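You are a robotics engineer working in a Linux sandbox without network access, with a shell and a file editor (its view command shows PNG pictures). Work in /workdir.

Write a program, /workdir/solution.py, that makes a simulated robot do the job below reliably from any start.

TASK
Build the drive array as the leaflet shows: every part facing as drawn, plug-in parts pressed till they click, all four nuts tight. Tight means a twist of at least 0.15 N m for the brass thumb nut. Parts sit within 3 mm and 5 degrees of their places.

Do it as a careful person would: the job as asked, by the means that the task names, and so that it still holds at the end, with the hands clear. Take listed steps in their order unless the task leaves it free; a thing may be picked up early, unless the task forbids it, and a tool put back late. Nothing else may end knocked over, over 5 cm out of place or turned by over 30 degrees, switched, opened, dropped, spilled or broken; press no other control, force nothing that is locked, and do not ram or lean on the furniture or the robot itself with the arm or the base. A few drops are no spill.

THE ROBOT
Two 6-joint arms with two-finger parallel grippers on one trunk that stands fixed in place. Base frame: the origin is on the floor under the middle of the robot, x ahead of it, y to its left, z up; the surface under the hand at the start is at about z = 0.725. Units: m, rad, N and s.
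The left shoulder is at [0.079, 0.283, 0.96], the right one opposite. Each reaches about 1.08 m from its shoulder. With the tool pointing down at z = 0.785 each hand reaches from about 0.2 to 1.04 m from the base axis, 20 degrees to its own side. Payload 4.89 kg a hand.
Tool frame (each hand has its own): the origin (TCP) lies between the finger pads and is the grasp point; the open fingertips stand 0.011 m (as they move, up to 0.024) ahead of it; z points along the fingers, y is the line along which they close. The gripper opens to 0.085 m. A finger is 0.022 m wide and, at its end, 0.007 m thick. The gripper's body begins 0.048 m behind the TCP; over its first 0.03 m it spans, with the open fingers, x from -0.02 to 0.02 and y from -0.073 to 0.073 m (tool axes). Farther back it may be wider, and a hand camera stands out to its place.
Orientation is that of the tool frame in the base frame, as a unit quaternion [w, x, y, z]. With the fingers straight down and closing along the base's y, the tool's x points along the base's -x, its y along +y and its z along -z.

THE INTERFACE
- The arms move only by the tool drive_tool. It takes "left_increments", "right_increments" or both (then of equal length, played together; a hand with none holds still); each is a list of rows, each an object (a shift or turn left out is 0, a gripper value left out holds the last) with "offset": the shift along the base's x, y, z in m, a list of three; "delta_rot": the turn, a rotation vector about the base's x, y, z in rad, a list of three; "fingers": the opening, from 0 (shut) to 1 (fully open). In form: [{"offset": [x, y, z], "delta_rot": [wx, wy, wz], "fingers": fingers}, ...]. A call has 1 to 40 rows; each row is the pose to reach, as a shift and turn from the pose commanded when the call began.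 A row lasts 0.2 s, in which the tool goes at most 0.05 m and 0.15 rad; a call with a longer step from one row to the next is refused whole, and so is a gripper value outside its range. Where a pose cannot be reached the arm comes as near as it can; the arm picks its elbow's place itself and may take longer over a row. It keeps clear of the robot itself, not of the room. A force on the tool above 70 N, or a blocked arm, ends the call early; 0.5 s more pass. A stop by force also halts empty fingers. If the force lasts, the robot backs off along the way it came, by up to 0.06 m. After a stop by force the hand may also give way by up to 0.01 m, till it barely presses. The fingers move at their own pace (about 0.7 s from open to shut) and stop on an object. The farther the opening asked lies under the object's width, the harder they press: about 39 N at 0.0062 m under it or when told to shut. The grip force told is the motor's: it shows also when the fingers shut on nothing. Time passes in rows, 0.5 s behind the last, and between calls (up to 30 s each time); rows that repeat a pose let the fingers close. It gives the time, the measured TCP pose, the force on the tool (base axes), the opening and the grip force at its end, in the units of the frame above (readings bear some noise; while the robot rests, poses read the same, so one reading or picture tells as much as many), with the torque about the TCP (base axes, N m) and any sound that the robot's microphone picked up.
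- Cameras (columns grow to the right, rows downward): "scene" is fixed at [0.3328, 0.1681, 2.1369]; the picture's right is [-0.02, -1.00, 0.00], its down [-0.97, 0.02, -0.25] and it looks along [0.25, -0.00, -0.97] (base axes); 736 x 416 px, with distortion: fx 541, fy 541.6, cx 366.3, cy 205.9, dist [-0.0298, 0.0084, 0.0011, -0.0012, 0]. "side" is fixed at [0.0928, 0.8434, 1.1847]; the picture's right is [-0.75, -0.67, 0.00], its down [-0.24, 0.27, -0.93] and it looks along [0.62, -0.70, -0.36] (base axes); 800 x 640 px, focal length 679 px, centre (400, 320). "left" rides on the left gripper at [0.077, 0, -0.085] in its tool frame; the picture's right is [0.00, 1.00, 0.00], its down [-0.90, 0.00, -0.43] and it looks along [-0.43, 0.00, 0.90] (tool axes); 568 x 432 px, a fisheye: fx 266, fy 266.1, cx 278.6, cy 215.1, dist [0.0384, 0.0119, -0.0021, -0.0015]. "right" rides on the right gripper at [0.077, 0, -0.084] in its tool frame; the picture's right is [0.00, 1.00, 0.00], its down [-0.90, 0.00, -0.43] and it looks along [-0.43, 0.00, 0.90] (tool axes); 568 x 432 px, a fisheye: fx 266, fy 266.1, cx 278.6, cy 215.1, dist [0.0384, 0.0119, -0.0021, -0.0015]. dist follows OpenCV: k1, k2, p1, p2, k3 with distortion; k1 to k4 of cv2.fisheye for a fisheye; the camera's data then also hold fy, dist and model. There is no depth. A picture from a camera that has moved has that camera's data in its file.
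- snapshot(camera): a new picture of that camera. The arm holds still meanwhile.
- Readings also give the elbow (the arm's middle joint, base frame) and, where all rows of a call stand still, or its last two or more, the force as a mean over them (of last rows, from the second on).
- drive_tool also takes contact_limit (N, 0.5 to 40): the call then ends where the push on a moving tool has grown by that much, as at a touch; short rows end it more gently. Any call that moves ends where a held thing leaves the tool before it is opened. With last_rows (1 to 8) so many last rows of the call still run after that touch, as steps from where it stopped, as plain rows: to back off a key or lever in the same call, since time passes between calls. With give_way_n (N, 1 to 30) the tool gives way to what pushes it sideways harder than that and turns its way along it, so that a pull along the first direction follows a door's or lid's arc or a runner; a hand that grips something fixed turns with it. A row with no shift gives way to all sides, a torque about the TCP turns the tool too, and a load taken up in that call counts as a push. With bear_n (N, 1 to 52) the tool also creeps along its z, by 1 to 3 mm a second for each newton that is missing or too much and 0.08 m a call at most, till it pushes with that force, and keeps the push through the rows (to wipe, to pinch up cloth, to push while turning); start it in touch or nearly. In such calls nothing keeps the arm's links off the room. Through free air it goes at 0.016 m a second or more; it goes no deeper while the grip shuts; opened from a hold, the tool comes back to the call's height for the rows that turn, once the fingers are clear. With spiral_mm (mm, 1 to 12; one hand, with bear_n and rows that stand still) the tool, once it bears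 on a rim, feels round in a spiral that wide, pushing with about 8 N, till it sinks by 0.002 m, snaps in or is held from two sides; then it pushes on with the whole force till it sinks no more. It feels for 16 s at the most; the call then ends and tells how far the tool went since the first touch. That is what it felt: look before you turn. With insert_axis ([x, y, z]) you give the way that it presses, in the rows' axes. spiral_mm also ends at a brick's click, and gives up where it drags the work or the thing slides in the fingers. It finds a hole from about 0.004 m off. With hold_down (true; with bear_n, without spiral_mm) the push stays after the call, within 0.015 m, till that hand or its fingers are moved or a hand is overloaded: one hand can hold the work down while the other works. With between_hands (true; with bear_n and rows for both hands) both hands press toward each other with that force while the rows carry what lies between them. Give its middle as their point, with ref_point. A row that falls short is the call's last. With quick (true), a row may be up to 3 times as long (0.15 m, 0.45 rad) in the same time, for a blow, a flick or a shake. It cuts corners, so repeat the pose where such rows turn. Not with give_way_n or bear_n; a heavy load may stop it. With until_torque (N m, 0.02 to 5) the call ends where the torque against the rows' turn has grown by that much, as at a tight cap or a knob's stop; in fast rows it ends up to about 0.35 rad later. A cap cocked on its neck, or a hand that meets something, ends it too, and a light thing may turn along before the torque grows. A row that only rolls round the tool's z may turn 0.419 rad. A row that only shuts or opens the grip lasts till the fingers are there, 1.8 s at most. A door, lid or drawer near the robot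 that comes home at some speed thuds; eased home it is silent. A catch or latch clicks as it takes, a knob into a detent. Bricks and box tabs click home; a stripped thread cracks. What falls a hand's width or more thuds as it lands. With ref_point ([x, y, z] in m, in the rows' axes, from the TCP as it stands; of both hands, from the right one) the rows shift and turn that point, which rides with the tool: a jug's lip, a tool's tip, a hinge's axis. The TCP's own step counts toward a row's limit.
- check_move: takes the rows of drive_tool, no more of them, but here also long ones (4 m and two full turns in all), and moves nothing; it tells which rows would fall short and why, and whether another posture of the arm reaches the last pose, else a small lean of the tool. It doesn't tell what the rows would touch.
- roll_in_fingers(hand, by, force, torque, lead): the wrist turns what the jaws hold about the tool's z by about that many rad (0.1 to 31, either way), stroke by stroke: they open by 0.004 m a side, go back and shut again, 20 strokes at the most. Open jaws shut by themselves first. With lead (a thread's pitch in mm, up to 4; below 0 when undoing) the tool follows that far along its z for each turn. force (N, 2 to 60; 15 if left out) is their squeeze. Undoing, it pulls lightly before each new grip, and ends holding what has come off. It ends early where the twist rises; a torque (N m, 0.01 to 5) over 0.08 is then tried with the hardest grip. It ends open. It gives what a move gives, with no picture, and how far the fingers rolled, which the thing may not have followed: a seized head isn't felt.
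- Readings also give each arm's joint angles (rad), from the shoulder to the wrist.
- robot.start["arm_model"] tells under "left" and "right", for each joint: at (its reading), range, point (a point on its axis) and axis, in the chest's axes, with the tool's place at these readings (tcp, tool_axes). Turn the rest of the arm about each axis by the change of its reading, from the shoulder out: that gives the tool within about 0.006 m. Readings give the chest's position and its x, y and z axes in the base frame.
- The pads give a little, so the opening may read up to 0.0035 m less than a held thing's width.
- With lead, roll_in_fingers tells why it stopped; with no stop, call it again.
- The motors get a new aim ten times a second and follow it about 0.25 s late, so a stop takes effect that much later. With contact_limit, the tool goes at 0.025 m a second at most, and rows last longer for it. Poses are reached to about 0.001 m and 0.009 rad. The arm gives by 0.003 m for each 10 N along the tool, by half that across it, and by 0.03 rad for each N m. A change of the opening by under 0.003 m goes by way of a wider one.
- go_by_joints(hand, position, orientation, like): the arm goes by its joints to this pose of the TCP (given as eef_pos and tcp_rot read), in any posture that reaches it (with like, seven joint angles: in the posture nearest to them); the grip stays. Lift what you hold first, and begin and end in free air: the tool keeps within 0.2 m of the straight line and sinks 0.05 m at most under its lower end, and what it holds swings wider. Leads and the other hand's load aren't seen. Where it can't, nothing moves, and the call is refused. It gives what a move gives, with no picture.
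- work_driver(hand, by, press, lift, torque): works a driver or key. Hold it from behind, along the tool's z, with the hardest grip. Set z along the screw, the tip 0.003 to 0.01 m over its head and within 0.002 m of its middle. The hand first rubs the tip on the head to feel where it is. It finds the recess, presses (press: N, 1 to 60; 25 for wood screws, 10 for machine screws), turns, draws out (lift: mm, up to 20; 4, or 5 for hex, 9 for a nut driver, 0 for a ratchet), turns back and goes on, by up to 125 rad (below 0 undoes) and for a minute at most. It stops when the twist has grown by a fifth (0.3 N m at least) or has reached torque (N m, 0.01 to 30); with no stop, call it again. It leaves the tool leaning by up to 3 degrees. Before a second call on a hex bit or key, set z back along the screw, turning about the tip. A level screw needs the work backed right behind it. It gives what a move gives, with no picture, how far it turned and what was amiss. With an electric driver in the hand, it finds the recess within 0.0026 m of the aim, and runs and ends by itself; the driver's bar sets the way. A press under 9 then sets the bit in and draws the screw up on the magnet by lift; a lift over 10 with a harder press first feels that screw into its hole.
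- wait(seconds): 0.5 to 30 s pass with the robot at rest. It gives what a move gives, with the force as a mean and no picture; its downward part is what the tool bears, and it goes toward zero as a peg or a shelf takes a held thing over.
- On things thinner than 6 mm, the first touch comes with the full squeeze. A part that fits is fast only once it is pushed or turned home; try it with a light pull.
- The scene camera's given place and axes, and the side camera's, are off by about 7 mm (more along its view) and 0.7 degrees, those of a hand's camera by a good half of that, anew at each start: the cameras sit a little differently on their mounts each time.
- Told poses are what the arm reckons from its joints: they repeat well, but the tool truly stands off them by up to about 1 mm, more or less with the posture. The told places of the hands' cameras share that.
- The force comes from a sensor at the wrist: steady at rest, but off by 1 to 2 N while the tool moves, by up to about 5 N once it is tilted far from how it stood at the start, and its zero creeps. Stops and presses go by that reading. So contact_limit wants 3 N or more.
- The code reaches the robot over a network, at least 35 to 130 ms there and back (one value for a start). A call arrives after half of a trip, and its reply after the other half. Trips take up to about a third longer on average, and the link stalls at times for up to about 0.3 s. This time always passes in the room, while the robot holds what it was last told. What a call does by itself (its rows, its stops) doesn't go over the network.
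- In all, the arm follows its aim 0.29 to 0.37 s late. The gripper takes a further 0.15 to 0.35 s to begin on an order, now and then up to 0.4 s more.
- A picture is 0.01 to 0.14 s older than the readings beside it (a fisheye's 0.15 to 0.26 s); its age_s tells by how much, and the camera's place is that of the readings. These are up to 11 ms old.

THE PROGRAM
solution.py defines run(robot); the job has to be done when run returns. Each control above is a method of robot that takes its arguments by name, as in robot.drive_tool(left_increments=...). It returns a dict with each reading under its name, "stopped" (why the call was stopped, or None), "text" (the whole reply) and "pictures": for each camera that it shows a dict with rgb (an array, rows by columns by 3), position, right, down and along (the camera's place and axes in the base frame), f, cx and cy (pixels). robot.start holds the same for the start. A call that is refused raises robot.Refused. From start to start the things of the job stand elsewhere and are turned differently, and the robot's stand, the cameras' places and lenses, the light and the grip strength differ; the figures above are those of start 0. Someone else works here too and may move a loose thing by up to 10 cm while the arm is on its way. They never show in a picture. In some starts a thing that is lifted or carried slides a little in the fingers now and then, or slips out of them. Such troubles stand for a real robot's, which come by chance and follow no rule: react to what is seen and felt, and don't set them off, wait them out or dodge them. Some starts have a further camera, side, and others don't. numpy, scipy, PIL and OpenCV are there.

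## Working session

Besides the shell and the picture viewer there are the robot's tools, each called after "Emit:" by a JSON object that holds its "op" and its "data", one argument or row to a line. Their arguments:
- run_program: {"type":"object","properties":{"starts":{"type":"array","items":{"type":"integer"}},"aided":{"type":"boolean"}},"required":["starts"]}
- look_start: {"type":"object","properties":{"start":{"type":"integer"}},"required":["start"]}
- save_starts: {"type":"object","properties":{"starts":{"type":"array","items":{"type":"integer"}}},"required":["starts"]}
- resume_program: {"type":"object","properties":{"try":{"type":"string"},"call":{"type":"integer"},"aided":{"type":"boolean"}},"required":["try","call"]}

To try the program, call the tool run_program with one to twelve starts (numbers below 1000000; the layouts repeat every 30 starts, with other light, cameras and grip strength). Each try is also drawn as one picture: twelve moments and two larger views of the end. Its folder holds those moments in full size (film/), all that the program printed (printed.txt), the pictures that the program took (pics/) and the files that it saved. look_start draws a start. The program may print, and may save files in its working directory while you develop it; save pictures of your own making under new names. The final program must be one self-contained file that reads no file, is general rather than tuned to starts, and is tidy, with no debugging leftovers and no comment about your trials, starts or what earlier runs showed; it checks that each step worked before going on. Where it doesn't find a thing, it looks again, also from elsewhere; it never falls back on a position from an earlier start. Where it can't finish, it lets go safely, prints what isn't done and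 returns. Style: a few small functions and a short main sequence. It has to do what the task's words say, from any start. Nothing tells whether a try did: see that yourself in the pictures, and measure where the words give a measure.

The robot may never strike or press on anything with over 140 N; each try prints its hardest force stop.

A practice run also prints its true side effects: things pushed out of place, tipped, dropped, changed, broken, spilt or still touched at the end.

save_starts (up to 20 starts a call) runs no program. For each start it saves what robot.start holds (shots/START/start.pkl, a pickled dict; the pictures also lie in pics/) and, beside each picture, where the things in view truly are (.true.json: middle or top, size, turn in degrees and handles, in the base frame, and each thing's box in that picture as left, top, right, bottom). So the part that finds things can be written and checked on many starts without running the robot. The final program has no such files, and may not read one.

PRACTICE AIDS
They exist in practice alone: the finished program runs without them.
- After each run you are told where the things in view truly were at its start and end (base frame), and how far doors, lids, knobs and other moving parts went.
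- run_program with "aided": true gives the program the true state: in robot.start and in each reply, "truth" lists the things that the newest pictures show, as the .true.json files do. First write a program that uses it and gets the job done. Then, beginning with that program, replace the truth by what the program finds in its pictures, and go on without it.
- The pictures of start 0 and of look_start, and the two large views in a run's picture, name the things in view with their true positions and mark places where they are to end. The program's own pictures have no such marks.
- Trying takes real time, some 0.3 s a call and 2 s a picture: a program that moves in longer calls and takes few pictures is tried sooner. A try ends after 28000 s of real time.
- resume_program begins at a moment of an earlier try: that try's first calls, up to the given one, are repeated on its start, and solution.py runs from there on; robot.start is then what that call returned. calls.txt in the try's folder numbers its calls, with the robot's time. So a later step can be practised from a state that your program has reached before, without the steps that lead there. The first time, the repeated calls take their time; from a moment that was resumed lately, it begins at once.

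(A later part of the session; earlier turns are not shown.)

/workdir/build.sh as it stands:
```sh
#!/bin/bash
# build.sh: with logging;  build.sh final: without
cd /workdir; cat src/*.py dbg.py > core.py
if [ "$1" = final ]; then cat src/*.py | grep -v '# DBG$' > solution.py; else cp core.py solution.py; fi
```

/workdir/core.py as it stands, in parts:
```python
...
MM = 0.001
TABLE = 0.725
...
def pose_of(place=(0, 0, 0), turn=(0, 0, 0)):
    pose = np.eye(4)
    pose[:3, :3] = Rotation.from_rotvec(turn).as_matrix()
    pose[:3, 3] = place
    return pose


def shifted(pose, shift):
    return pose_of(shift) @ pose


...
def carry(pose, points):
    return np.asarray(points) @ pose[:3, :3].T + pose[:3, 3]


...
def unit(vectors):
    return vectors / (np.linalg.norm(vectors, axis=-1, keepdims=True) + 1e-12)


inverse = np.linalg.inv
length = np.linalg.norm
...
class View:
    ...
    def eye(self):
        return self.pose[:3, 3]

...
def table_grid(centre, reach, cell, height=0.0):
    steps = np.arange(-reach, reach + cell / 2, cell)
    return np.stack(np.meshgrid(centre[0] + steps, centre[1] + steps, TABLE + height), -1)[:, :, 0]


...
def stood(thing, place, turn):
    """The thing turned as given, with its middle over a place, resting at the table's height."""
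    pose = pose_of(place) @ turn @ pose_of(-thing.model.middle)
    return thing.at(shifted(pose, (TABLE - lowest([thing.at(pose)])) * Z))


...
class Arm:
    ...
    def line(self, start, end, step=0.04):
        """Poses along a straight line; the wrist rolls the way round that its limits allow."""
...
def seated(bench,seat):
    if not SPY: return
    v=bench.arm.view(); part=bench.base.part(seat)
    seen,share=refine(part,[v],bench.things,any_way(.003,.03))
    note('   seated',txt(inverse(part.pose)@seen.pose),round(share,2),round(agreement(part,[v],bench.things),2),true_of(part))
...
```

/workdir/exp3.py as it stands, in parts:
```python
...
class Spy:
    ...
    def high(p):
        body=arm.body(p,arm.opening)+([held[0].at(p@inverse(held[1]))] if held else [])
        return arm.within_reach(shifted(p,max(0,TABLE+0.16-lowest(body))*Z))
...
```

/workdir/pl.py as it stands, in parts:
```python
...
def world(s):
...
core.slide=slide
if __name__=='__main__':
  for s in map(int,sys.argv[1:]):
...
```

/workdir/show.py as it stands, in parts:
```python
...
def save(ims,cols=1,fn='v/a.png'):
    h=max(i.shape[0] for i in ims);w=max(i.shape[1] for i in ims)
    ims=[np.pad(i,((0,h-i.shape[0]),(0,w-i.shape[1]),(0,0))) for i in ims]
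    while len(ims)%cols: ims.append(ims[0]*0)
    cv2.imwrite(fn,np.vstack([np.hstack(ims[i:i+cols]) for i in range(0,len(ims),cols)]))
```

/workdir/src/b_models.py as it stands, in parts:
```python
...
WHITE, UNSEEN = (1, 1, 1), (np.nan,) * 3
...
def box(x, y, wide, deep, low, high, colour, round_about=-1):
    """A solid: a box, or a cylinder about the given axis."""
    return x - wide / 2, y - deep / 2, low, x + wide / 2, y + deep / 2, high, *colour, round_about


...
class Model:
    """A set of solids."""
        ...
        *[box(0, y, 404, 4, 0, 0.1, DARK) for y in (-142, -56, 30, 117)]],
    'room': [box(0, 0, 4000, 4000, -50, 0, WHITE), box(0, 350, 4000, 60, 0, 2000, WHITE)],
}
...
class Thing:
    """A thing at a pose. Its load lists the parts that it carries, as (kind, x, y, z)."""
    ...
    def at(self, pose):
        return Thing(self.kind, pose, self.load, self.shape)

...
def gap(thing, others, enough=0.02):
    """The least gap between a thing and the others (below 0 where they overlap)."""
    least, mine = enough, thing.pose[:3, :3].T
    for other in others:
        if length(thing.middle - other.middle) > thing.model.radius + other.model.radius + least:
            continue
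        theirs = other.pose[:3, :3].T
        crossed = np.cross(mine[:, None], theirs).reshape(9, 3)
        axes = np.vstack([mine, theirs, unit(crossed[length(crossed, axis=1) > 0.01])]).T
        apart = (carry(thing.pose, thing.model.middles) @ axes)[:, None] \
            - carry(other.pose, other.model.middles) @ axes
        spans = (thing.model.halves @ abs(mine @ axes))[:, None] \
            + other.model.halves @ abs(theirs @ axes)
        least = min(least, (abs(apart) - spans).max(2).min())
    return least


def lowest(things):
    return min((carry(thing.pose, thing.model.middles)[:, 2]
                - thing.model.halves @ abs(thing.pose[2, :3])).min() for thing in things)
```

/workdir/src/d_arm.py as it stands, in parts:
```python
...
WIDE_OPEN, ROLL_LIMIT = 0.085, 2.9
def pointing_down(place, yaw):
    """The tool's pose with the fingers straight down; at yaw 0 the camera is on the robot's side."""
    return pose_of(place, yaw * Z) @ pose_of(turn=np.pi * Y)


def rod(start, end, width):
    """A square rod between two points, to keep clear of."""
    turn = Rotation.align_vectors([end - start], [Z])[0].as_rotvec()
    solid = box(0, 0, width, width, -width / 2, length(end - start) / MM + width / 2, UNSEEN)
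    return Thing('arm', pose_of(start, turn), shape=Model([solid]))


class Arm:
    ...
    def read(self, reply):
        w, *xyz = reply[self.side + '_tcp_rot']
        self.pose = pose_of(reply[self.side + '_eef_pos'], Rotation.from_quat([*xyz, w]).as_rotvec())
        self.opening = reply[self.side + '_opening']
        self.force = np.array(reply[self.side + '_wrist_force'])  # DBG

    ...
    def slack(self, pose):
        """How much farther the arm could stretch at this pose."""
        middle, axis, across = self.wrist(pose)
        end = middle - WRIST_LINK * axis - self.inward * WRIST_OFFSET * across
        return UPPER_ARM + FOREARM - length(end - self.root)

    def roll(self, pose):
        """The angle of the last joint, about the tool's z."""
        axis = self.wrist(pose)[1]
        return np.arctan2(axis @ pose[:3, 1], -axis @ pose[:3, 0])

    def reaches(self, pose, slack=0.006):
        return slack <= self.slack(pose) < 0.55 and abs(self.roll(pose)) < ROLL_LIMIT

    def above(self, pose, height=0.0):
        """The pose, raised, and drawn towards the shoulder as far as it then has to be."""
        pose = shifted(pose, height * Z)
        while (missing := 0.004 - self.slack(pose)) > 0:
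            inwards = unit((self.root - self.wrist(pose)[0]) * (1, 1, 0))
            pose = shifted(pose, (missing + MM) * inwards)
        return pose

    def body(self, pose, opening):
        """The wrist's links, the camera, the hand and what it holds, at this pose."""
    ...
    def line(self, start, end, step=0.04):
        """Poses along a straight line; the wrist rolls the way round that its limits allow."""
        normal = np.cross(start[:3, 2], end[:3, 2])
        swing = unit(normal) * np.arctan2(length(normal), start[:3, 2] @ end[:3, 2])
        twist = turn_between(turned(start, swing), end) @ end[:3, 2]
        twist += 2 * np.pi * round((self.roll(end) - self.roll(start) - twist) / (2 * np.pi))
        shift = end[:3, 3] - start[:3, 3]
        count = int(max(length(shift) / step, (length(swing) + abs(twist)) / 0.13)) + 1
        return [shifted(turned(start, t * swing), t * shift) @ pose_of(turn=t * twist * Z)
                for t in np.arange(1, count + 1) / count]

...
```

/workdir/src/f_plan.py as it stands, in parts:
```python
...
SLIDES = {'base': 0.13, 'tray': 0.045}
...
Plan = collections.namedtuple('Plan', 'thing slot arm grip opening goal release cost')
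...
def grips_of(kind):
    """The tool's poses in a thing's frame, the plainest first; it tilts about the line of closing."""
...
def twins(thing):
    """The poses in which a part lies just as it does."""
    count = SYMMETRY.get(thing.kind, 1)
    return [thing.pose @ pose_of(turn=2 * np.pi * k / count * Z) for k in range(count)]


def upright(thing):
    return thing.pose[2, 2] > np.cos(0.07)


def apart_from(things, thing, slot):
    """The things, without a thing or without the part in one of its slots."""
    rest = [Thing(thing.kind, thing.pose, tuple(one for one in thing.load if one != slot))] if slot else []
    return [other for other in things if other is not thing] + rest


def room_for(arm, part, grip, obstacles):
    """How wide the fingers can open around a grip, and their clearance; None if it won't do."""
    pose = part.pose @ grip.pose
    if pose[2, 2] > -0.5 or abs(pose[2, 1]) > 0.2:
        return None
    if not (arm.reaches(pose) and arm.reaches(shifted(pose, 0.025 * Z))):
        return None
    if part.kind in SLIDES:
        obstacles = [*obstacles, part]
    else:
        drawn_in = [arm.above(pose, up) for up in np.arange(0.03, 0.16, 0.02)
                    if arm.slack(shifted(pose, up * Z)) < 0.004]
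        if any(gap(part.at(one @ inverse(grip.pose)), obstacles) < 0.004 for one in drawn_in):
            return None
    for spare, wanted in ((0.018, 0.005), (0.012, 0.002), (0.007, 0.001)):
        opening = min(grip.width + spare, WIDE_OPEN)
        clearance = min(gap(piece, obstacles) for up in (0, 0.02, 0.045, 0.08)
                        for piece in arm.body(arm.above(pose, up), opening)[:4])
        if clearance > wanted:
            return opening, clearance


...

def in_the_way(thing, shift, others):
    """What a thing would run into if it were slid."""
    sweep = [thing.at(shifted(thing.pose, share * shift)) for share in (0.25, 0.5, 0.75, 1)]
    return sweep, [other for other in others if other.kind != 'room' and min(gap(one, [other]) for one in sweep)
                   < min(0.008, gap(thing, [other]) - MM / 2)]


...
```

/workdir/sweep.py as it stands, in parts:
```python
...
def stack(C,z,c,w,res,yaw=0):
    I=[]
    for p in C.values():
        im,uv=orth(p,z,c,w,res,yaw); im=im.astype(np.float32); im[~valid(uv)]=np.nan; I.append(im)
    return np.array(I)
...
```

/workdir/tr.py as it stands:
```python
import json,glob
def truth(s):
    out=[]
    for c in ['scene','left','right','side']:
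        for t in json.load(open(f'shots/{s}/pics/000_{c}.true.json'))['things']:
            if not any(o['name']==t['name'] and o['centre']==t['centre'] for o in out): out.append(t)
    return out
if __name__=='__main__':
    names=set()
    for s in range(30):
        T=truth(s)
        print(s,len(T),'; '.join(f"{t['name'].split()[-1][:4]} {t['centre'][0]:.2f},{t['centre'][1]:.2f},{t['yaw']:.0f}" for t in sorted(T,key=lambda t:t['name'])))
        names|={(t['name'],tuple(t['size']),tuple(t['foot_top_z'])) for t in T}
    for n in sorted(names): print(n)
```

```bash
cd /workdir && export OMP_NUM_THREADS=1 OPENBLAS_NUM_THREADS=1 && cat /tmp/b.txt | tail -5; pkill -f pl.py; (timeout -s INT 60 python -m cProfile -s cumtime pl.py 1 2>&1 | head -40 > /tmp/a.txt &); timeout -s INT 60 python pl.py 2 2>&1 | tail -30; sleep 3; cat /tmp/a.txt
```

```text
Traceback (most recent call last):
  File "/workdir/pl.py", line 53, in <module>
    try: q=plan_seat(b,seat); take(b,q); out.append(f'{seat[0][:2]}{q.arm.side[0].upper()}{q.cost:.1f}')
           ~~~~~~~~~^^^^^^^^
  File "/workdir/core.py", line 1252, in plan_seat
    if not slot and (plan := plan_aside(bench.arms, bench.things, thing, bench.spots, seated)):
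                             ~~~~~~~~~~^^^^^^^^^^^^^^^^^^^^^^^^^^^^^^^^^^^^^^^^^^^^^^^^^^^^^^
  File "/workdir/core.py", line 928, in plan_aside
    if plan := plan_move(arms, things, thing, None, [one.pose for one in stands]):
               ~~~~~~~~~^^^^^^^^^^^^^^^^^^^^^^^^^^^^^^^^^^^^^^^^^^^^^^^^^^^^^^^^^
  File "/workdir/core.py", line 900, in plan_move
    start = room_for(arm, part, grip, obstacles)
  File "/workdir/core.py", line 887, in room_for
    clearance = min(gap(piece, obstacles) for up in (0, 0.02, 0.045, 0.08)
  File "/workdir/core.py", line 887, in <genexpr>
    clearance = min(gap(piece, obstacles) for up in (0, 0.02, 0.045, 0.08)
                    ~~~^^^^^^^^^^^^^^^^^^
  File "/workdir/core.py", line 282, in gap
    crossed = np.cross(mine[:, None], theirs).reshape(9, 3)
              ~~~~~~~~^^^^^^^^^^^^^^^^^^^^^^^
KeyboardInterrupt
         47174964 function calls (46938578 primitive calls) in 59.928 seconds

   Ordered by: cumulative time

   ncalls  tottime  percall  cumtime  percall filename:lineno(function)
    511/1    0.004    0.000   59.930   59.930 {built-in method builtins.exec}
        1    0.001    0.001   59.930   59.930 pl.py:1(<module>)
       16    0.000    0.000   59.298    3.706 core.py:1238(plan_seat)
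       36    0.020    0.001   59.069    1.641 core.py:893(plan_move)
     3160    0.085    0.000   58.996    0.019 core.py:871(room_for)
271807/51638    0.111    0.000   56.991    0.001 {built-in method builtins.min}
    95587    0.240    0.000   56.901    0.001 core.py:887(<genexpr>)
        1    0.004    0.004   52.263   52.263 core.py:916(plan_aside)
    91282   16.747    0.000   46.185    0.001 core.py:275(gap)
   293998    4.418    0.000   12.460    0.000 numeric.py:1556(cross)
  1051626    8.760    0.000    8.760    0.000 {method 'reduce' of 'numpy.ufunc' objects}
    22492    0.172    0.000    8.310    0.000 core.py:751(body)
   267236    0.148    0.000    7.948    0.000 {method 'max' of 'numpy.ndarray' objects}
   267236    0.082    0.000    7.800    0.000 _methods.py:41(_amax)
   881994    1.915    0.000    7.242    0.000 numeric.py:1482(moveaxis)
       25    0.000    0.000    7.033    0.281 core.py:910(plan_fitting)
    44983    2.415    0.000    6.808    0.000 core.py:692(rod)
  1763988    2.833    0.000    4.477    0.000 numeric.py:1420(normalize_axis_tuple)
    71887    0.954    0.000    4.342    0.000 core.py:721(wrist)
  1052831    2.477    0.000    4.273    0.000 _linalg.py:2623(norm)
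  1337165    3.459    0.000    3.599    0.000 core.py:43(carry)
   546854    3.311    0.000    3.311    0.000 {built-in method builtins.abs}
    44475    0.202    0.000    3.217    0.000 core.py:729(slack)
   982275    0.445    0.000    3.058    0.000 core.py:235(middle)
    22827    0.089    0.000    2.560    0.000 core.py:743(above)
   249369    0.672    0.000    1.869    0.000 core.py:55(unit)
       71    0.003    0.000    1.317    0.019 __init__.py:1(<module>)
    93988    0.889    0.000    1.187    0.000 core.py:27(pose_of)
    45054    0.475    0.000    1.049    0.000 core.py:104(__init__)
   177128    0.416    0.000    0.927    0.000 shape_base.py:220(vstack)
  3527976    0.555    0.000    0.829    0.000 numeric.py:1469(<genexpr>)
    40851    0.079    0.000    0.803    0.000 core.py:34(shifted)
  2674398    0.674    0.000    0.678    0.000 core.py:231(model)
     5276    0.012    0.000    0.659    0.000 core.py:740(reaches)
6342267/6340957    0.588    0.000    0.588    0.000 {built-in method builtins.len}
```

```bash
cd /workdir && export OMP_NUM_THREADS=1 OPENBLAS_NUM_THREADS=1 && python - <<'EOF'
p='src/f_plan.py'; s=open(p).read()
a=s.index('def room_for'); b=s.index('def in_the_way')
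s=s[:a]+'''def keeps_off(pieces, obstacles, margin):
    return all(gap(piece, obstacles, margin) >= margin for piece in pieces)


def room_for(arm, part, grip, obstacles):
    """How wide the fingers can open around a grip, and what its tightness costs; None if it won't do."""
    pose = part.pose @ grip.pose
    if pose[2, 2] > -0.5 or abs(pose[2, 1]) > 0.2:
        return None
    if not (arm.reaches(pose) and arm.reaches(shifted(pose, 0.025 * Z))):
        return None
    drawn_in = (part.at(arm.above(pose, up) @ inverse(grip.pose)) for up in np.arange(0.03, 0.16, 0.02)
                if arm.slack(shifted(pose, up * Z)) < 0.004)
    if part.kind in SLIDES:
        obstacles = [*obstacles, part]
    elif not keeps_off(drawn_in, obstacles, 0.004):
        return None
    way, room = [arm.above(pose, up) for up in (0, 0.02, 0.045, 0.08)], None
    for spare, margin, cost in ((0.007, 0.001, 0.3), (0.011, 0.0025, 0.15), (0.018, 0.005, 0)):
        opening = min(grip.width + spare, WIDE_OPEN)
        if not keeps_off((piece for one in way for piece in arm.body(one, opening)[3::-1]), obstacles, margin):
            break
        room = opening, cost
    return room


def plan_move(arms, things, thing, slot, goals, steepest=1.0):
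    """The best way to bring a part to one of the goals in one grip, or None. The first arm is preferred."""
    part, obstacles, best = thing.part(slot), apart_from(things, thing, slot), None
    for grip, (rank, arm) in itertools.product(grips_of(part.kind), enumerate(arms)):
        cost = grip.cost + 0.25 * rank
        if abs(grip.tilt) > steepest or best and cost >= best.cost:
            continue
        reached = [goal for goal in goals if arm.reaches(goal @ grip.pose)]
        start = reached and room_for(arm, part, grip, obstacles)
        for goal in reached if start else ():
            total = cost + start[1] + 0.02 * abs(arm.roll(goal @ grip.pose))
            if (not best or total < best.cost) and (end := room_for(arm, part.at(goal), grip, obstacles)):
                if not best or total + end[1] < best.cost:
                    best = Plan(thing, slot, arm, grip, start[0], goal, end[0], total + end[1])
    return best


def plan_fitting(arms, things, thing, slot, seated):
    """A way from a part's place straight into its seat. Nuts are turned, so their grip is upright."""
    if upright(thing):
        return plan_move(arms, things, thing, slot, twins(seated), 0 if seated.kind == 'nut' else 1)


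def plan_aside(arms, things, thing, spots, seated=None):
    """A way to stand a loose part on a free spot; given a seat, so that it can go there next."""
    others = apart_from(things, thing, None)
    able = [arm for arm in arms if any(room_for(arm, thing, grip, others) for grip in grips_of(thing.kind))]
    merits = np.array([gap(stood(thing, spot, np.eye(4)), others, 0.06) - 0.03 * length(spot - thing.middle)
                       + 0.3 * min(0.1, *[arm.slack(pointing_down(spot, 0)) for arm in arms]) for spot in spots])
    for _ in range(5 if able else 0):
        spot = spots[merits.argmax()]
        merits[length(spots - spot, axis=1) < 0.06] = -np.inf
        stands = [stood(thing, spot, pose_of(turn=turn * Z)) for turn in np.arange(8) * np.pi / 4]
        stands = [one for one in stands if keeps_off([one], others, 0.015)]
        if seated:
            onward = [plan for one in stands if (plan := plan_fitting(arms, others, one, None, seated))]
            stands = [plan.thing for plan in onward if plan.cost < min(one.cost for one in onward) + 0.35]
        if plan := plan_move(able, things, thing, None, [one.pose for one in stands]):
            return plan


'''+s[b:]
open(p,'w').write(s)
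p='src/b_models.py'; s=open(p).read()
s=s.replace('''    least, mine = enough, thing.pose[:3, :3].T
    for other in others:
        if length(thing.middle - other.middle) > thing.model.radius + other.model.radius + least:
            continue
        theirs = other.pose[:3, :3].T
        crossed = np.cross(mine[:, None], theirs).reshape(9, 3)
        axes = np.vstack([mine, theirs, unit(crossed[length(crossed, axis=1) > 0.01])]).T
        apart = (carry(thing.pose, thing.model.middles) @ axes)[:, None] \\
            - carry(other.pose, other.model.middles) @ axes
        spans = (thing.model.halves @ abs(mine @ axes))[:, None] \\
            + other.model.halves @ abs(theirs @ axes)
        least = min(least, (abs(apart) - spans).max(2).min())
    return least
''','''    least, mine, middles = enough, thing.pose[:3, :3].T, carry(thing.pose, thing.model.middles)
    for other in others:
        theirs, model = other.pose[:3, :3].T, other.model
        apart = abs(carry(inverse(other.pose), middles) - model.middle) - model.size / 2
        near = (apart - thing.model.halves @ abs(mine @ theirs.T)).max(1) < least
        if near.any():
            crossed = np.cross(mine[:, None], theirs).reshape(9, 3)
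            axes = np.vstack([mine, theirs, unit(crossed[length(crossed, axis=1) > 0.01])]).T
            apart = (middles[near] @ axes)[:, None] - carry(other.pose, model.middles) @ axes
            spans = (thing.model.halves[near] @ abs(mine @ axes))[:, None] + model.halves @ abs(theirs @ axes)
            least = min(least, (abs(apart) - spans).max(2).min())
    return least
''')
open(p,'w').write(s)
p='src/d_arm.py'; s=open(p).read()
s=s.replace('''    turn = Rotation.align_vectors([end - start], [Z])[0].as_rotvec()
    solid = box(0, 0, width, width, -width / 2, length(end - start) / MM + width / 2, UNSEEN)
    return Thing('arm', pose_of(start, turn), shape=Model([solid]))
''','''    solid = box(0, 0, width, width, -width / 2, length(end - start) / MM + width / 2, UNSEEN)
    return Thing('arm', pose_of(start, swing_between(Z, unit(end - start))), shape=Model([solid]))
''').replace('''def rod(start''','''def swing_between(start, end):
    """The shortest turn from one direction to another."""
    normal = np.cross(start, end)
    return unit(normal) * np.arctan2(length(normal), start @ end)


def rod(start''').replace('''        normal = np.cross(start[:3, 2], end[:3, 2])
        swing = unit(normal) * np.arctan2(length(normal), start[:3, 2] @ end[:3, 2])
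''','''        swing = swing_between(start[:3, 2], end[:3, 2])
''')
open(p,'w').write(s)
EOF
./build.sh; (timeout 300 python pl.py $(seq 0 2 29) > /tmp/a.txt 2>&1 &) ; timeout 300 python pl.py $(seq 1 2 29) > /tmp/b.txt 2>&1; sleep 5; cat /tmp/a.txt /tmp/b.txt | sort -n
```

```text
0 12s <base[  0. -16.]L0.1> baL0.3 meL0.0 <tray[-22.   0.]R0.4> meL1.2 heL0.3 boL0.3 coL0.4 faL0.3 **fan** duR0.6 drL0.6 drL0.6 drL0.7 drL0.4 toL0.1 nuL0.1 nuL0.1 - -
1 6s <base[-49. -16.]L0.1> baL0.3 meL0.0 meL0.5 heL0.3 boR0.3 coR0.4 faL0.7 faR0.9 duR0.3 drL0.6 drL0.6 drL0.7 drL0.4 toL0.1 nuL0.1 **nut** **nut** **nut**
2 11s <base[33.  0.]L0.1> baR0.5 meR0.0 meR0.3 heR0.3 boR0.1 coR0.4 **fan** **fan** duR0.4 drR0.6 drR0.7 drR0.7 drR0.4 toL0.3 nuL0.1 **nut** **nut** **nut**
3 16s <base[-32.   0.]L0.1> **batter** meL0.0 meL0.5 heL0.3 boL0.3 coL0.4 faL0.4 **fan** duR0.8 drL0.6 drL0.6 drL0.6 drL0.4 toL0.1 **nut** **nut** **nut** **nut**
4 2s baR0.4 meR0.0 meR0.5 heR0.3 boR0.1 coR0.4 faR0.2 faR0.2 duR0.4 drR0.4 drR0.7 drR0.7 drR0.4 toR0.1 nuR0.1 nuR0.1 - -
5 19s **noslidebase **batter** meR1.4 <tray[  0. -28.]R0.4> meL1.1 heL0.5 boR0.3 coL1.4 **fan** **fan** duR1.0 drL0.6 drL0.7 drL0.7 drL0.6 toL0.3 **nut** nuL0.1 **nut** nuL0.1
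6 10s **noaside **batter** meL0.5 meR0.6 heL0.5 boR0.3 coR0.4 faL1.1 **fan** duR1.0 drL0.6 drL0.7 drL0.7 drL0.4 toL0.1 **nut** nuL0.1 **nut** nuL0.1
7 3s <base[-32.   0.]L0.1> baL0.4 meL0.0 meL0.7 heL0.3 boL0.3 coL0.4 faL0.9 **fan** duR0.8 drL0.6 drL0.6 drL0.6 drL0.4 toL0.1 nuL0.1 nuL0.1 - -
8 3s baL0.3 meL0.0 meL0.3 heL0.3 boL0.1 coL0.4 faL0.4 faL0.6 duR1.0 drL0.6 drL0.6 drL0.6 drL0.3 toL0.1 nuL0.1 nuL0.3 - -
9 123s **noaside baR0.5 meR0.0 **noslidetray **noslidetray **noslidetray **noslidetray **memory** heR0.3 boR0.1 coR0.4 faR0.6 faR0.9 duR0.4 drR0.6 drR0.9 drR0.7 drR0.4 toL0.3 **nut** **nut** **nut** **nut**
10 8s **noaside baL0.3 meL0.0 meL0.5 heL0.3 boR0.3 coR0.4 **fan** **fan** duR0.4 drL0.6 drL0.7 drL0.7 drL0.4 toL0.1 nuL0.1 nuL0.1 - -
11 3s baL0.3 meL0.0 meL0.3 heL0.3 boL0.3 coL0.4 faL0.3 **fan** duR1.0 drL0.6 drL0.6 drL0.6 drL0.3 toL0.1 nuL0.1 nuL0.1 - -
12 7s <base[  0. -16.]L0.1> **batter** meL0.0 meL0.7 heL0.3 boR0.3 coR0.4 faR0.9 faL0.8 duR0.6 drL0.6 drL0.6 drL0.7 drL0.4 toL0.1 nuL0.1 nuL0.1 - -
13 5s **noaside **batter** meL0.0 meR0.6 heR0.3 boR0.1 coR0.4 faL0.5 faR0.9 duR0.4 drL0.6 drL0.7 drL0.7 drL0.4 toL0.1 nuL0.1 nuL0.1 - -
14 16s <base[  0. -16.]L0.1> baL0.3 meL0.0 meL0.3 heL0.3 boL0.3 coL0.4 faL0.4 **fan** duR0.6 drL0.6 drL0.6 drL0.7 drL0.4 toL0.1 **nut** **nut** **nut** **nut**
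15 2s baL0.3 meL0.1 meL0.5 heL0.3 boL0.1 coL0.4 faL0.3 faL0.3 duL0.6 drL0.3 drL0.6 drL0.6 drL0.3 toL0.1 nuL0.1 nuL0.1 - -
16 9s **noaside **batter** meR0.3 meR0.3 heR0.5 boR0.1 coR0.4 faL1.0 **fan** duR0.6 drL0.6 drL0.7 drL0.7 drL0.4 toL0.1 **nut** nuL0.1 **nut** nuL0.1
17 8s <base[  0. -16.]L0.1> baL0.3 meL0.0 <tray[-17.   0.]R0.4> meL1.2 heL0.3 boL0.3 coL0.4 faL0.3 **fan** duR0.6 drL0.6 drL0.6 drL0.7 drL0.4 toL0.1 nuL0.1 nuL0.1 - -
18 3s <base[  0. -16.]L0.1> baL0.3 meL0.0 meL0.3 heL0.3 boL0.3 coL0.4 faL0.3 faL0.6 duR0.6 drL0.6 drL0.6 drL0.7 drL0.4 toL0.1 nuL0.1 nuL0.1 - -
19 9s **noaside **batter** meR0.3 meR0.3 heR0.5 boR0.1 coR0.4 faL0.5 **fan** duR1.4 drR0.8 drR0.9 drR0.9 drR0.6 toL0.3 **nut** nuL0.1 **nut** nuL0.1
20 5s **batter** meL0.0 meL0.3 heL0.3 boL0.1 coL0.4 faL0.7 **fan** duL1.0 drL0.3 drL0.6 drL0.6 drL0.3 toL0.1 nuL0.1 nuL0.1 - -
21 4s <base[  0. -16.]L0.1> baL0.3 meL0.0 meL0.6 heL0.3 boL0.1 coL0.4 faL0.4 **fan** duR0.6 drL0.6 drL0.6 drL0.7 drL0.4 toL0.1 nuL0.1 nuL0.1 - -
22 4s <base[  0. -16.]L0.1> baR0.8 meR0.0 meR0.5 heR0.3 boR0.1 coR0.4 faR0.6 **fan** duR0.4 drR0.6 drR0.7 drR0.7 drR0.4 toL0.3 nuL0.1 nuL0.1 - -
23 3s baL0.3 meL0.0 meL0.3 heL0.3 boL0.1 coL0.4 faL0.3 **fan** duR1.0 drL0.6 drL0.6 drL0.6 drL0.3 toL0.1 nuL0.1 nuL0.3 - -
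24 2s baL0.3 meL0.0 meL0.3 heL0.3 boL0.2 coL0.4 faL0.3 faL1.1 duL0.8 drL0.3 drL0.6 drL0.6 drL0.3 toL0.1 nuL0.1 nuL0.1 - -
25 13s <base[  0. -16.]L0.1> baL0.3 meL0.0 meL0.5 heL0.3 boR0.3 coR0.4 faL0.5 **fan** duR0.6 drL0.6 drL0.6 drL0.7 drL0.4 toL0.1 **nut** **nut** **nut** **nut**
26 24s <base[  0. -16.]L0.1> baL0.6 meL0.2 <tray[28.  0.]R0.4> meR1.1 heR0.3 boR0.1 coR0.4 faL0.5 faL0.3 duR0.6 drL0.6 drL0.6 drL0.7 drL0.4 toL0.1 nuL0.1 nuL0.1 - -
27 5s <base[  0. -16.]L0.1> baL0.7 meL0.0 meL0.3 heL0.3 boL0.3 coL0.4 faL0.3 faL0.5 duR0.6 drL0.6 drL0.6 drL0.7 drL0.4 toL0.1 nuL0.1 **nut** **nut** **nut**
28 18s **noslidebase **batter** <tray[ 0. 11.]R0.6> meL0.7 <tray[ -6. -22.]R0.6> meL1.1 heL0.6 boR0.3 coL1.0 **fan** **fan** <tray[ -6. -22.]R0.6> duR1.2 drL0.6 drL0.7 drL0.7 drL0.4 toL0.3 **nut** nuL0.1 **nut** nuL0.1
29 3s <base[  0. -16.]L0.1> baR0.5 meR0.0 meR0.3 heR0.3 boR0.1 coR0.4 faL0.5 faR0.7 duR0.4 drR0.6 drR0.7 drR0.7 drR0.4 toL0.3 nuL0.1 nuL0.1 - -
```

```bash
cd /workdir && export OMP_NUM_THREADS=1 OPENBLAS_NUM_THREADS=1 && python - <<'EOF'
import glob
p='src/b_models.py'; s=open(p).read()
s=s.replace("'room': [box(0, 0, 4000, 4000, -50, 0, WHITE), box(0, 350, 4000, 60, 0, 2000, WHITE)],","'wall': [box(0, 350, 4000, 60, 0, 2000, WHITE)],")
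open(p,'w').write(s)
p='src/f_plan.py'; s=open(p).read()
s=s.replace("if other.kind != 'room' and min(gap(one, [other]) for one in sweep)\n                   < min(0.008, gap(thing, [other]) - MM / 2)]","\n                   if not keeps_off(sweep, [other], min(0.008, gap(thing, [other]) - MM / 2))]").replace("for other in others \n","for other in others\n")
s=s.replace("""    drawn_in = (""","""    if lowest(arm.body(pose, grip.width)[:4]) < TABLE + 0.002:
        return None
    drawn_in = (""")
open(p,'w').write(s)
for p in ['src/g_bench.py','pl.py','sv2.py']:
    s=open(p).read().replace("'room'","'wall'"); open(p,'w').write(s)
EOF
./build.sh; (timeout 500 python pl.py $(seq 0 2 29) > /tmp/a.txt 2>&1 &) ; timeout 500 python pl.py $(seq 1 2 29) > /tmp/b.txt 2>&1; sleep 5; cat /tmp/a.txt /tmp/b.txt | sort -n | sed 's/dr[LR]0.[0-9] //g'
```

```text
0 11s <base[  0. -16.]L0.1> baL0.3 meL0.0 <tray[-22.   0.]R0.4> meL1.2 heL0.3 boL0.3 coL0.4 faL0.3 [fanR0.7] faL0.5 duR0.6 toL0.1 nuL0.1 nuL0.1 - -
1 5s <base[-49. -16.]L0.1> baL0.3 meL0.0 meL0.5 heL0.3 boR0.3 coR0.4 faL0.7 faR0.9 duR0.3 toL0.1 nuL0.1 **nut** **nut** **nut**
2 8s <base[33.  0.]L0.1> baR0.5 meR0.0 meR0.3 heR0.3 boR0.1 coR0.4 [fanR0.7] faL0.5 [fanR1.2] faR0.4 duR0.4 toL0.3 nuL0.1 **nut** **nut** **nut**
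3 13s <base[-32.   0.]L0.1> [batL0.1] baL0.3 meL0.0 meL0.5 heL0.3 boL0.3 coL0.4 faL0.4 [fanR0.3] faL0.5 duR0.8 toL0.1 **nut** **nut** **nut** **nut**
4 2s baR0.4 meR0.0 meR0.5 heR0.3 boR0.1 coR0.4 faR0.2 faR0.2 duR0.4 toR0.1 nuR0.1 nuR0.1 - -
5 33s **noslidebase **batter** meR1.4 <tray[  0. -28.]R0.4> meL1.1 heL0.5 boR0.3 coL1.4 [fanR0.1] faL0.9 **fan** duR1.0 toL0.3 **nut** nuL0.1 **nut** nuL0.1
6 3s [batL1.1] <base[-16. -81.]L0.1> baR0.6 meR0.0 meR0.6 heL0.5 boR0.3 coR0.4 faR0.8 faR0.4 duR0.8 toL0.3 nuL0.1 nuL0.1 - -
7 3s <base[-32.   0.]L0.1> baL0.4 meL0.0 meL0.7 heL0.3 boL0.3 coL0.4 faL0.9 [fanR0.7] faL0.5 duR0.8 toL0.1 nuL0.1 nuL0.1 - -
8 2s baL0.3 meL0.0 meL0.3 heL0.3 boL0.1 coL0.4 faL0.4 faL0.6 duR1.0 toL0.1 nuL0.1 nuL0.3 - -
9 114s [nutL0.3] <base[  0. -16.]L0.1> baL0.3 meR0.3 **noslidetray **noslidetray **noslidetray **noslidetray **memory** heR0.5 boR0.1 coR0.4 faR0.6 faR0.9 duR0.4 toL0.3 nuL0.1 **nut** **nut** **nut**
10 6s [heaL0.4] <base[  0. -32.]L0.1> baL0.3 meL0.0 meL0.5 heL0.3 boR0.3 coR0.4 [fanR0.4] faL0.5 [fanR0.9] faR0.4 duR0.4 toL0.3 nuL0.1 nuL0.1 - -
11 3s baL0.3 meL0.0 meL0.3 heL0.3 boL0.3 coL0.4 faL0.3 [fanR0.4] faL0.5 duR1.0 toL0.1 nuL0.1 nuL0.1 - -
12 4s <base[  0. -16.]L0.1> [batL0.1] baL0.3 meL0.0 meL0.7 heL0.3 boR0.3 coR0.4 faR0.9 faL0.8 duR0.6 toL0.1 nuL0.1 nuL0.1 - -
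13 6s [batL0.1] <base[-16. -32.]L0.1> baL0.3 meL0.0 meR0.6 heR0.3 boR0.1 coR0.4 faL0.5 faR0.7 duR0.4 toL0.3 nuL0.1 **nut** **nut** **nut**
14 11s <base[  0. -16.]L0.1> baL0.3 meL0.0 meL0.3 heL0.3 boL0.3 coL0.4 faL0.4 [fanR0.3] faL0.5 duR0.6 toL0.1 **nut** **nut** **nut** **nut**
15 2s baL0.3 meL0.1 meL0.5 heL0.3 boL0.1 coL0.4 faL0.3 faL0.3 duL0.6 toL0.1 nuL0.1 nuL0.1 - -
16 36s **noaside **batter** meR0.3 meR0.3 heR0.5 boR0.1 coR0.4 faL1.0 **fan** duR0.6 toL0.1 **nut** nuL0.1 **nut** nuL0.1
17 8s <base[  0. -16.]L0.1> baL0.3 meL0.0 <tray[-17.   0.]R0.4> meL1.2 heL0.3 boL0.3 coL0.4 faL0.3 [fanR0.7] faL0.5 duR0.6 toL0.1 nuL0.1 nuL0.1 - -
18 2s <base[  0. -16.]L0.1> baL0.3 meL0.0 meL0.3 heL0.3 boL0.3 coL0.4 faL0.3 faL0.6 duR0.6 toL0.1 nuL0.1 nuL0.1 - -
19 34s [fanL0.1] **noaside **batter** meR0.3 meR0.3 heR0.5 boR0.1 coR0.4 faL0.5 [fanR0.1] faL0.8 duR1.4 toL0.3 **nut** nuL0.1 **nut** nuL0.1
20 5s [batL0.6] baL0.3 meL0.0 meL0.3 heL0.3 boL0.1 coL0.4 faL0.7 [fanR1.3] faL0.5 duL1.0 toL0.1 nuL0.1 nuL0.1 - -
21 3s <base[  0. -16.]L0.1> baL0.3 meL0.0 meL0.6 heL0.3 boL0.1 coL0.4 faL0.4 [fanR0.1] faL0.5 duR0.6 toL0.1 nuL0.1 nuL0.1 - -
22 4s <base[  0. -16.]L0.1> baR0.8 meR0.0 meR0.5 heR0.3 boR0.1 coR0.4 faR0.6 [fanR0.1] faR0.4 duR0.4 toL0.3 nuL0.1 nuL0.1 - -
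23 3s baL0.3 meL0.0 meL0.3 heL0.3 boL0.1 coL0.4 faL0.3 [fanR0.3] faL0.5 duR1.0 toL0.1 nuL0.1 nuL0.3 - -
24 2s baL0.3 meL0.0 meL0.3 heL0.3 boL0.2 coL0.4 faL0.3 faL1.1 duL0.8 toL0.1 nuL0.1 nuL0.1 - -
25 13s <base[  0. -16.]L0.1> baL0.3 meL0.0 meL0.5 heL0.3 boR0.3 coR0.4 faL0.5 [fanR0.3] faL0.5 duR0.6 toL0.1 **nut** **nut** **nut** **nut**
26 22s <base[  0. -16.]L0.1> baL0.6 meL0.2 <tray[28.  0.]R0.4> meR1.1 heR0.3 boR0.1 coR0.4 faL0.5 faL0.3 duR0.6 toL0.1 nuL0.1 nuL0.1 - -
27 5s <base[  0. -16.]L0.1> baL0.7 meL0.0 meL0.3 heL0.3 boL0.3 coL0.4 faL0.3 faL0.5 duR0.6 toL0.1 nuL0.1 **nut** **nut** **nut**
28 35s **noslidebase **batter** <tray[ 0. 11.]R0.6> meL0.7 <tray[ -6. -22.]R0.6> meL1.1 heL0.6 boR0.3 coL1.0 [fanR0.1] faL0.9 **fan** <tray[  0. -22.]R0.6> duR1.2 toL0.3 **nut** nuL0.1 **nut** nuL0.1
29 2s <base[  0. -16.]L0.1> baR0.5 meR0.0 meR0.3 heR0.3 boR0.1 coR0.4 faL0.5 faR0.7 duR0.4 toL0.3 nuL0.1 nuL0.1 - -
```

```bash
cd /workdir && export OMP_NUM_THREADS=1 OPENBLAS_NUM_THREADS=1 && cat > map.py <<'EOF'
from pl import *
import cv2,show
def draw(b,label,extra=()):
    im=np.full((330,560,3),255,np.uint8); K=inverse(b.base.pose)
    def px(p): q=carry(K,p); return np.rint(np.stack([280+q[...,0]*640,170-q[...,1]*640],-1)).astype(np.int32)
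    for a,c in zip(sorted(b.arms,key=lambda a:a.side),((255,160,160),(160,160,255))):
        for g in table_grid(b.base.middle,.5,.005,.035).reshape(-1,3)[::3]:
            pass
        t=np.linspace(-1.3,1.3,200); r=.9
        for h in (.035,.19):
            r=1.1
            while a.slack(pointing_down((a.root[0]+r,a.root[1],TABLE+h),0))<.006: r-=.002
            cv2.polylines(im,[px(np.c_[a.root[0]+r*np.cos(t),a.root[1]+r*np.sin(t),t*0])],False,c)
    for t in [*b.things,*extra]:
        m=t.model
        for i in np.argsort(m.high[:,2]):
            c=carry(t.pose,m.middles[i]+m.halves[i]*np.array(list(itertools.product((-1,1),repeat=3))))
            col=(150,150,150) if np.isnan(m.colour[i,0]) else tuple(int(200*x) for x in m.colour[i,::-1])
            if t.kind in('wall','leaflet') and i: continue
            cv2.polylines(im,[cv2.convexHull(px(c))],True,col)
    cv2.line(im,(0,170+154),(560,170+154),(0,0,0)); cv2.putText(im,label,(5,25),0,.8,(0,0,255),2); return im
if __name__=='__main__':
    show.save([draw(world(int(s)),s) for s in sys.argv[1:]],3)
EOF
python map.py 1 2 3 5 9 13 14 16 19 25 27 28
```

```text
(no output)
```

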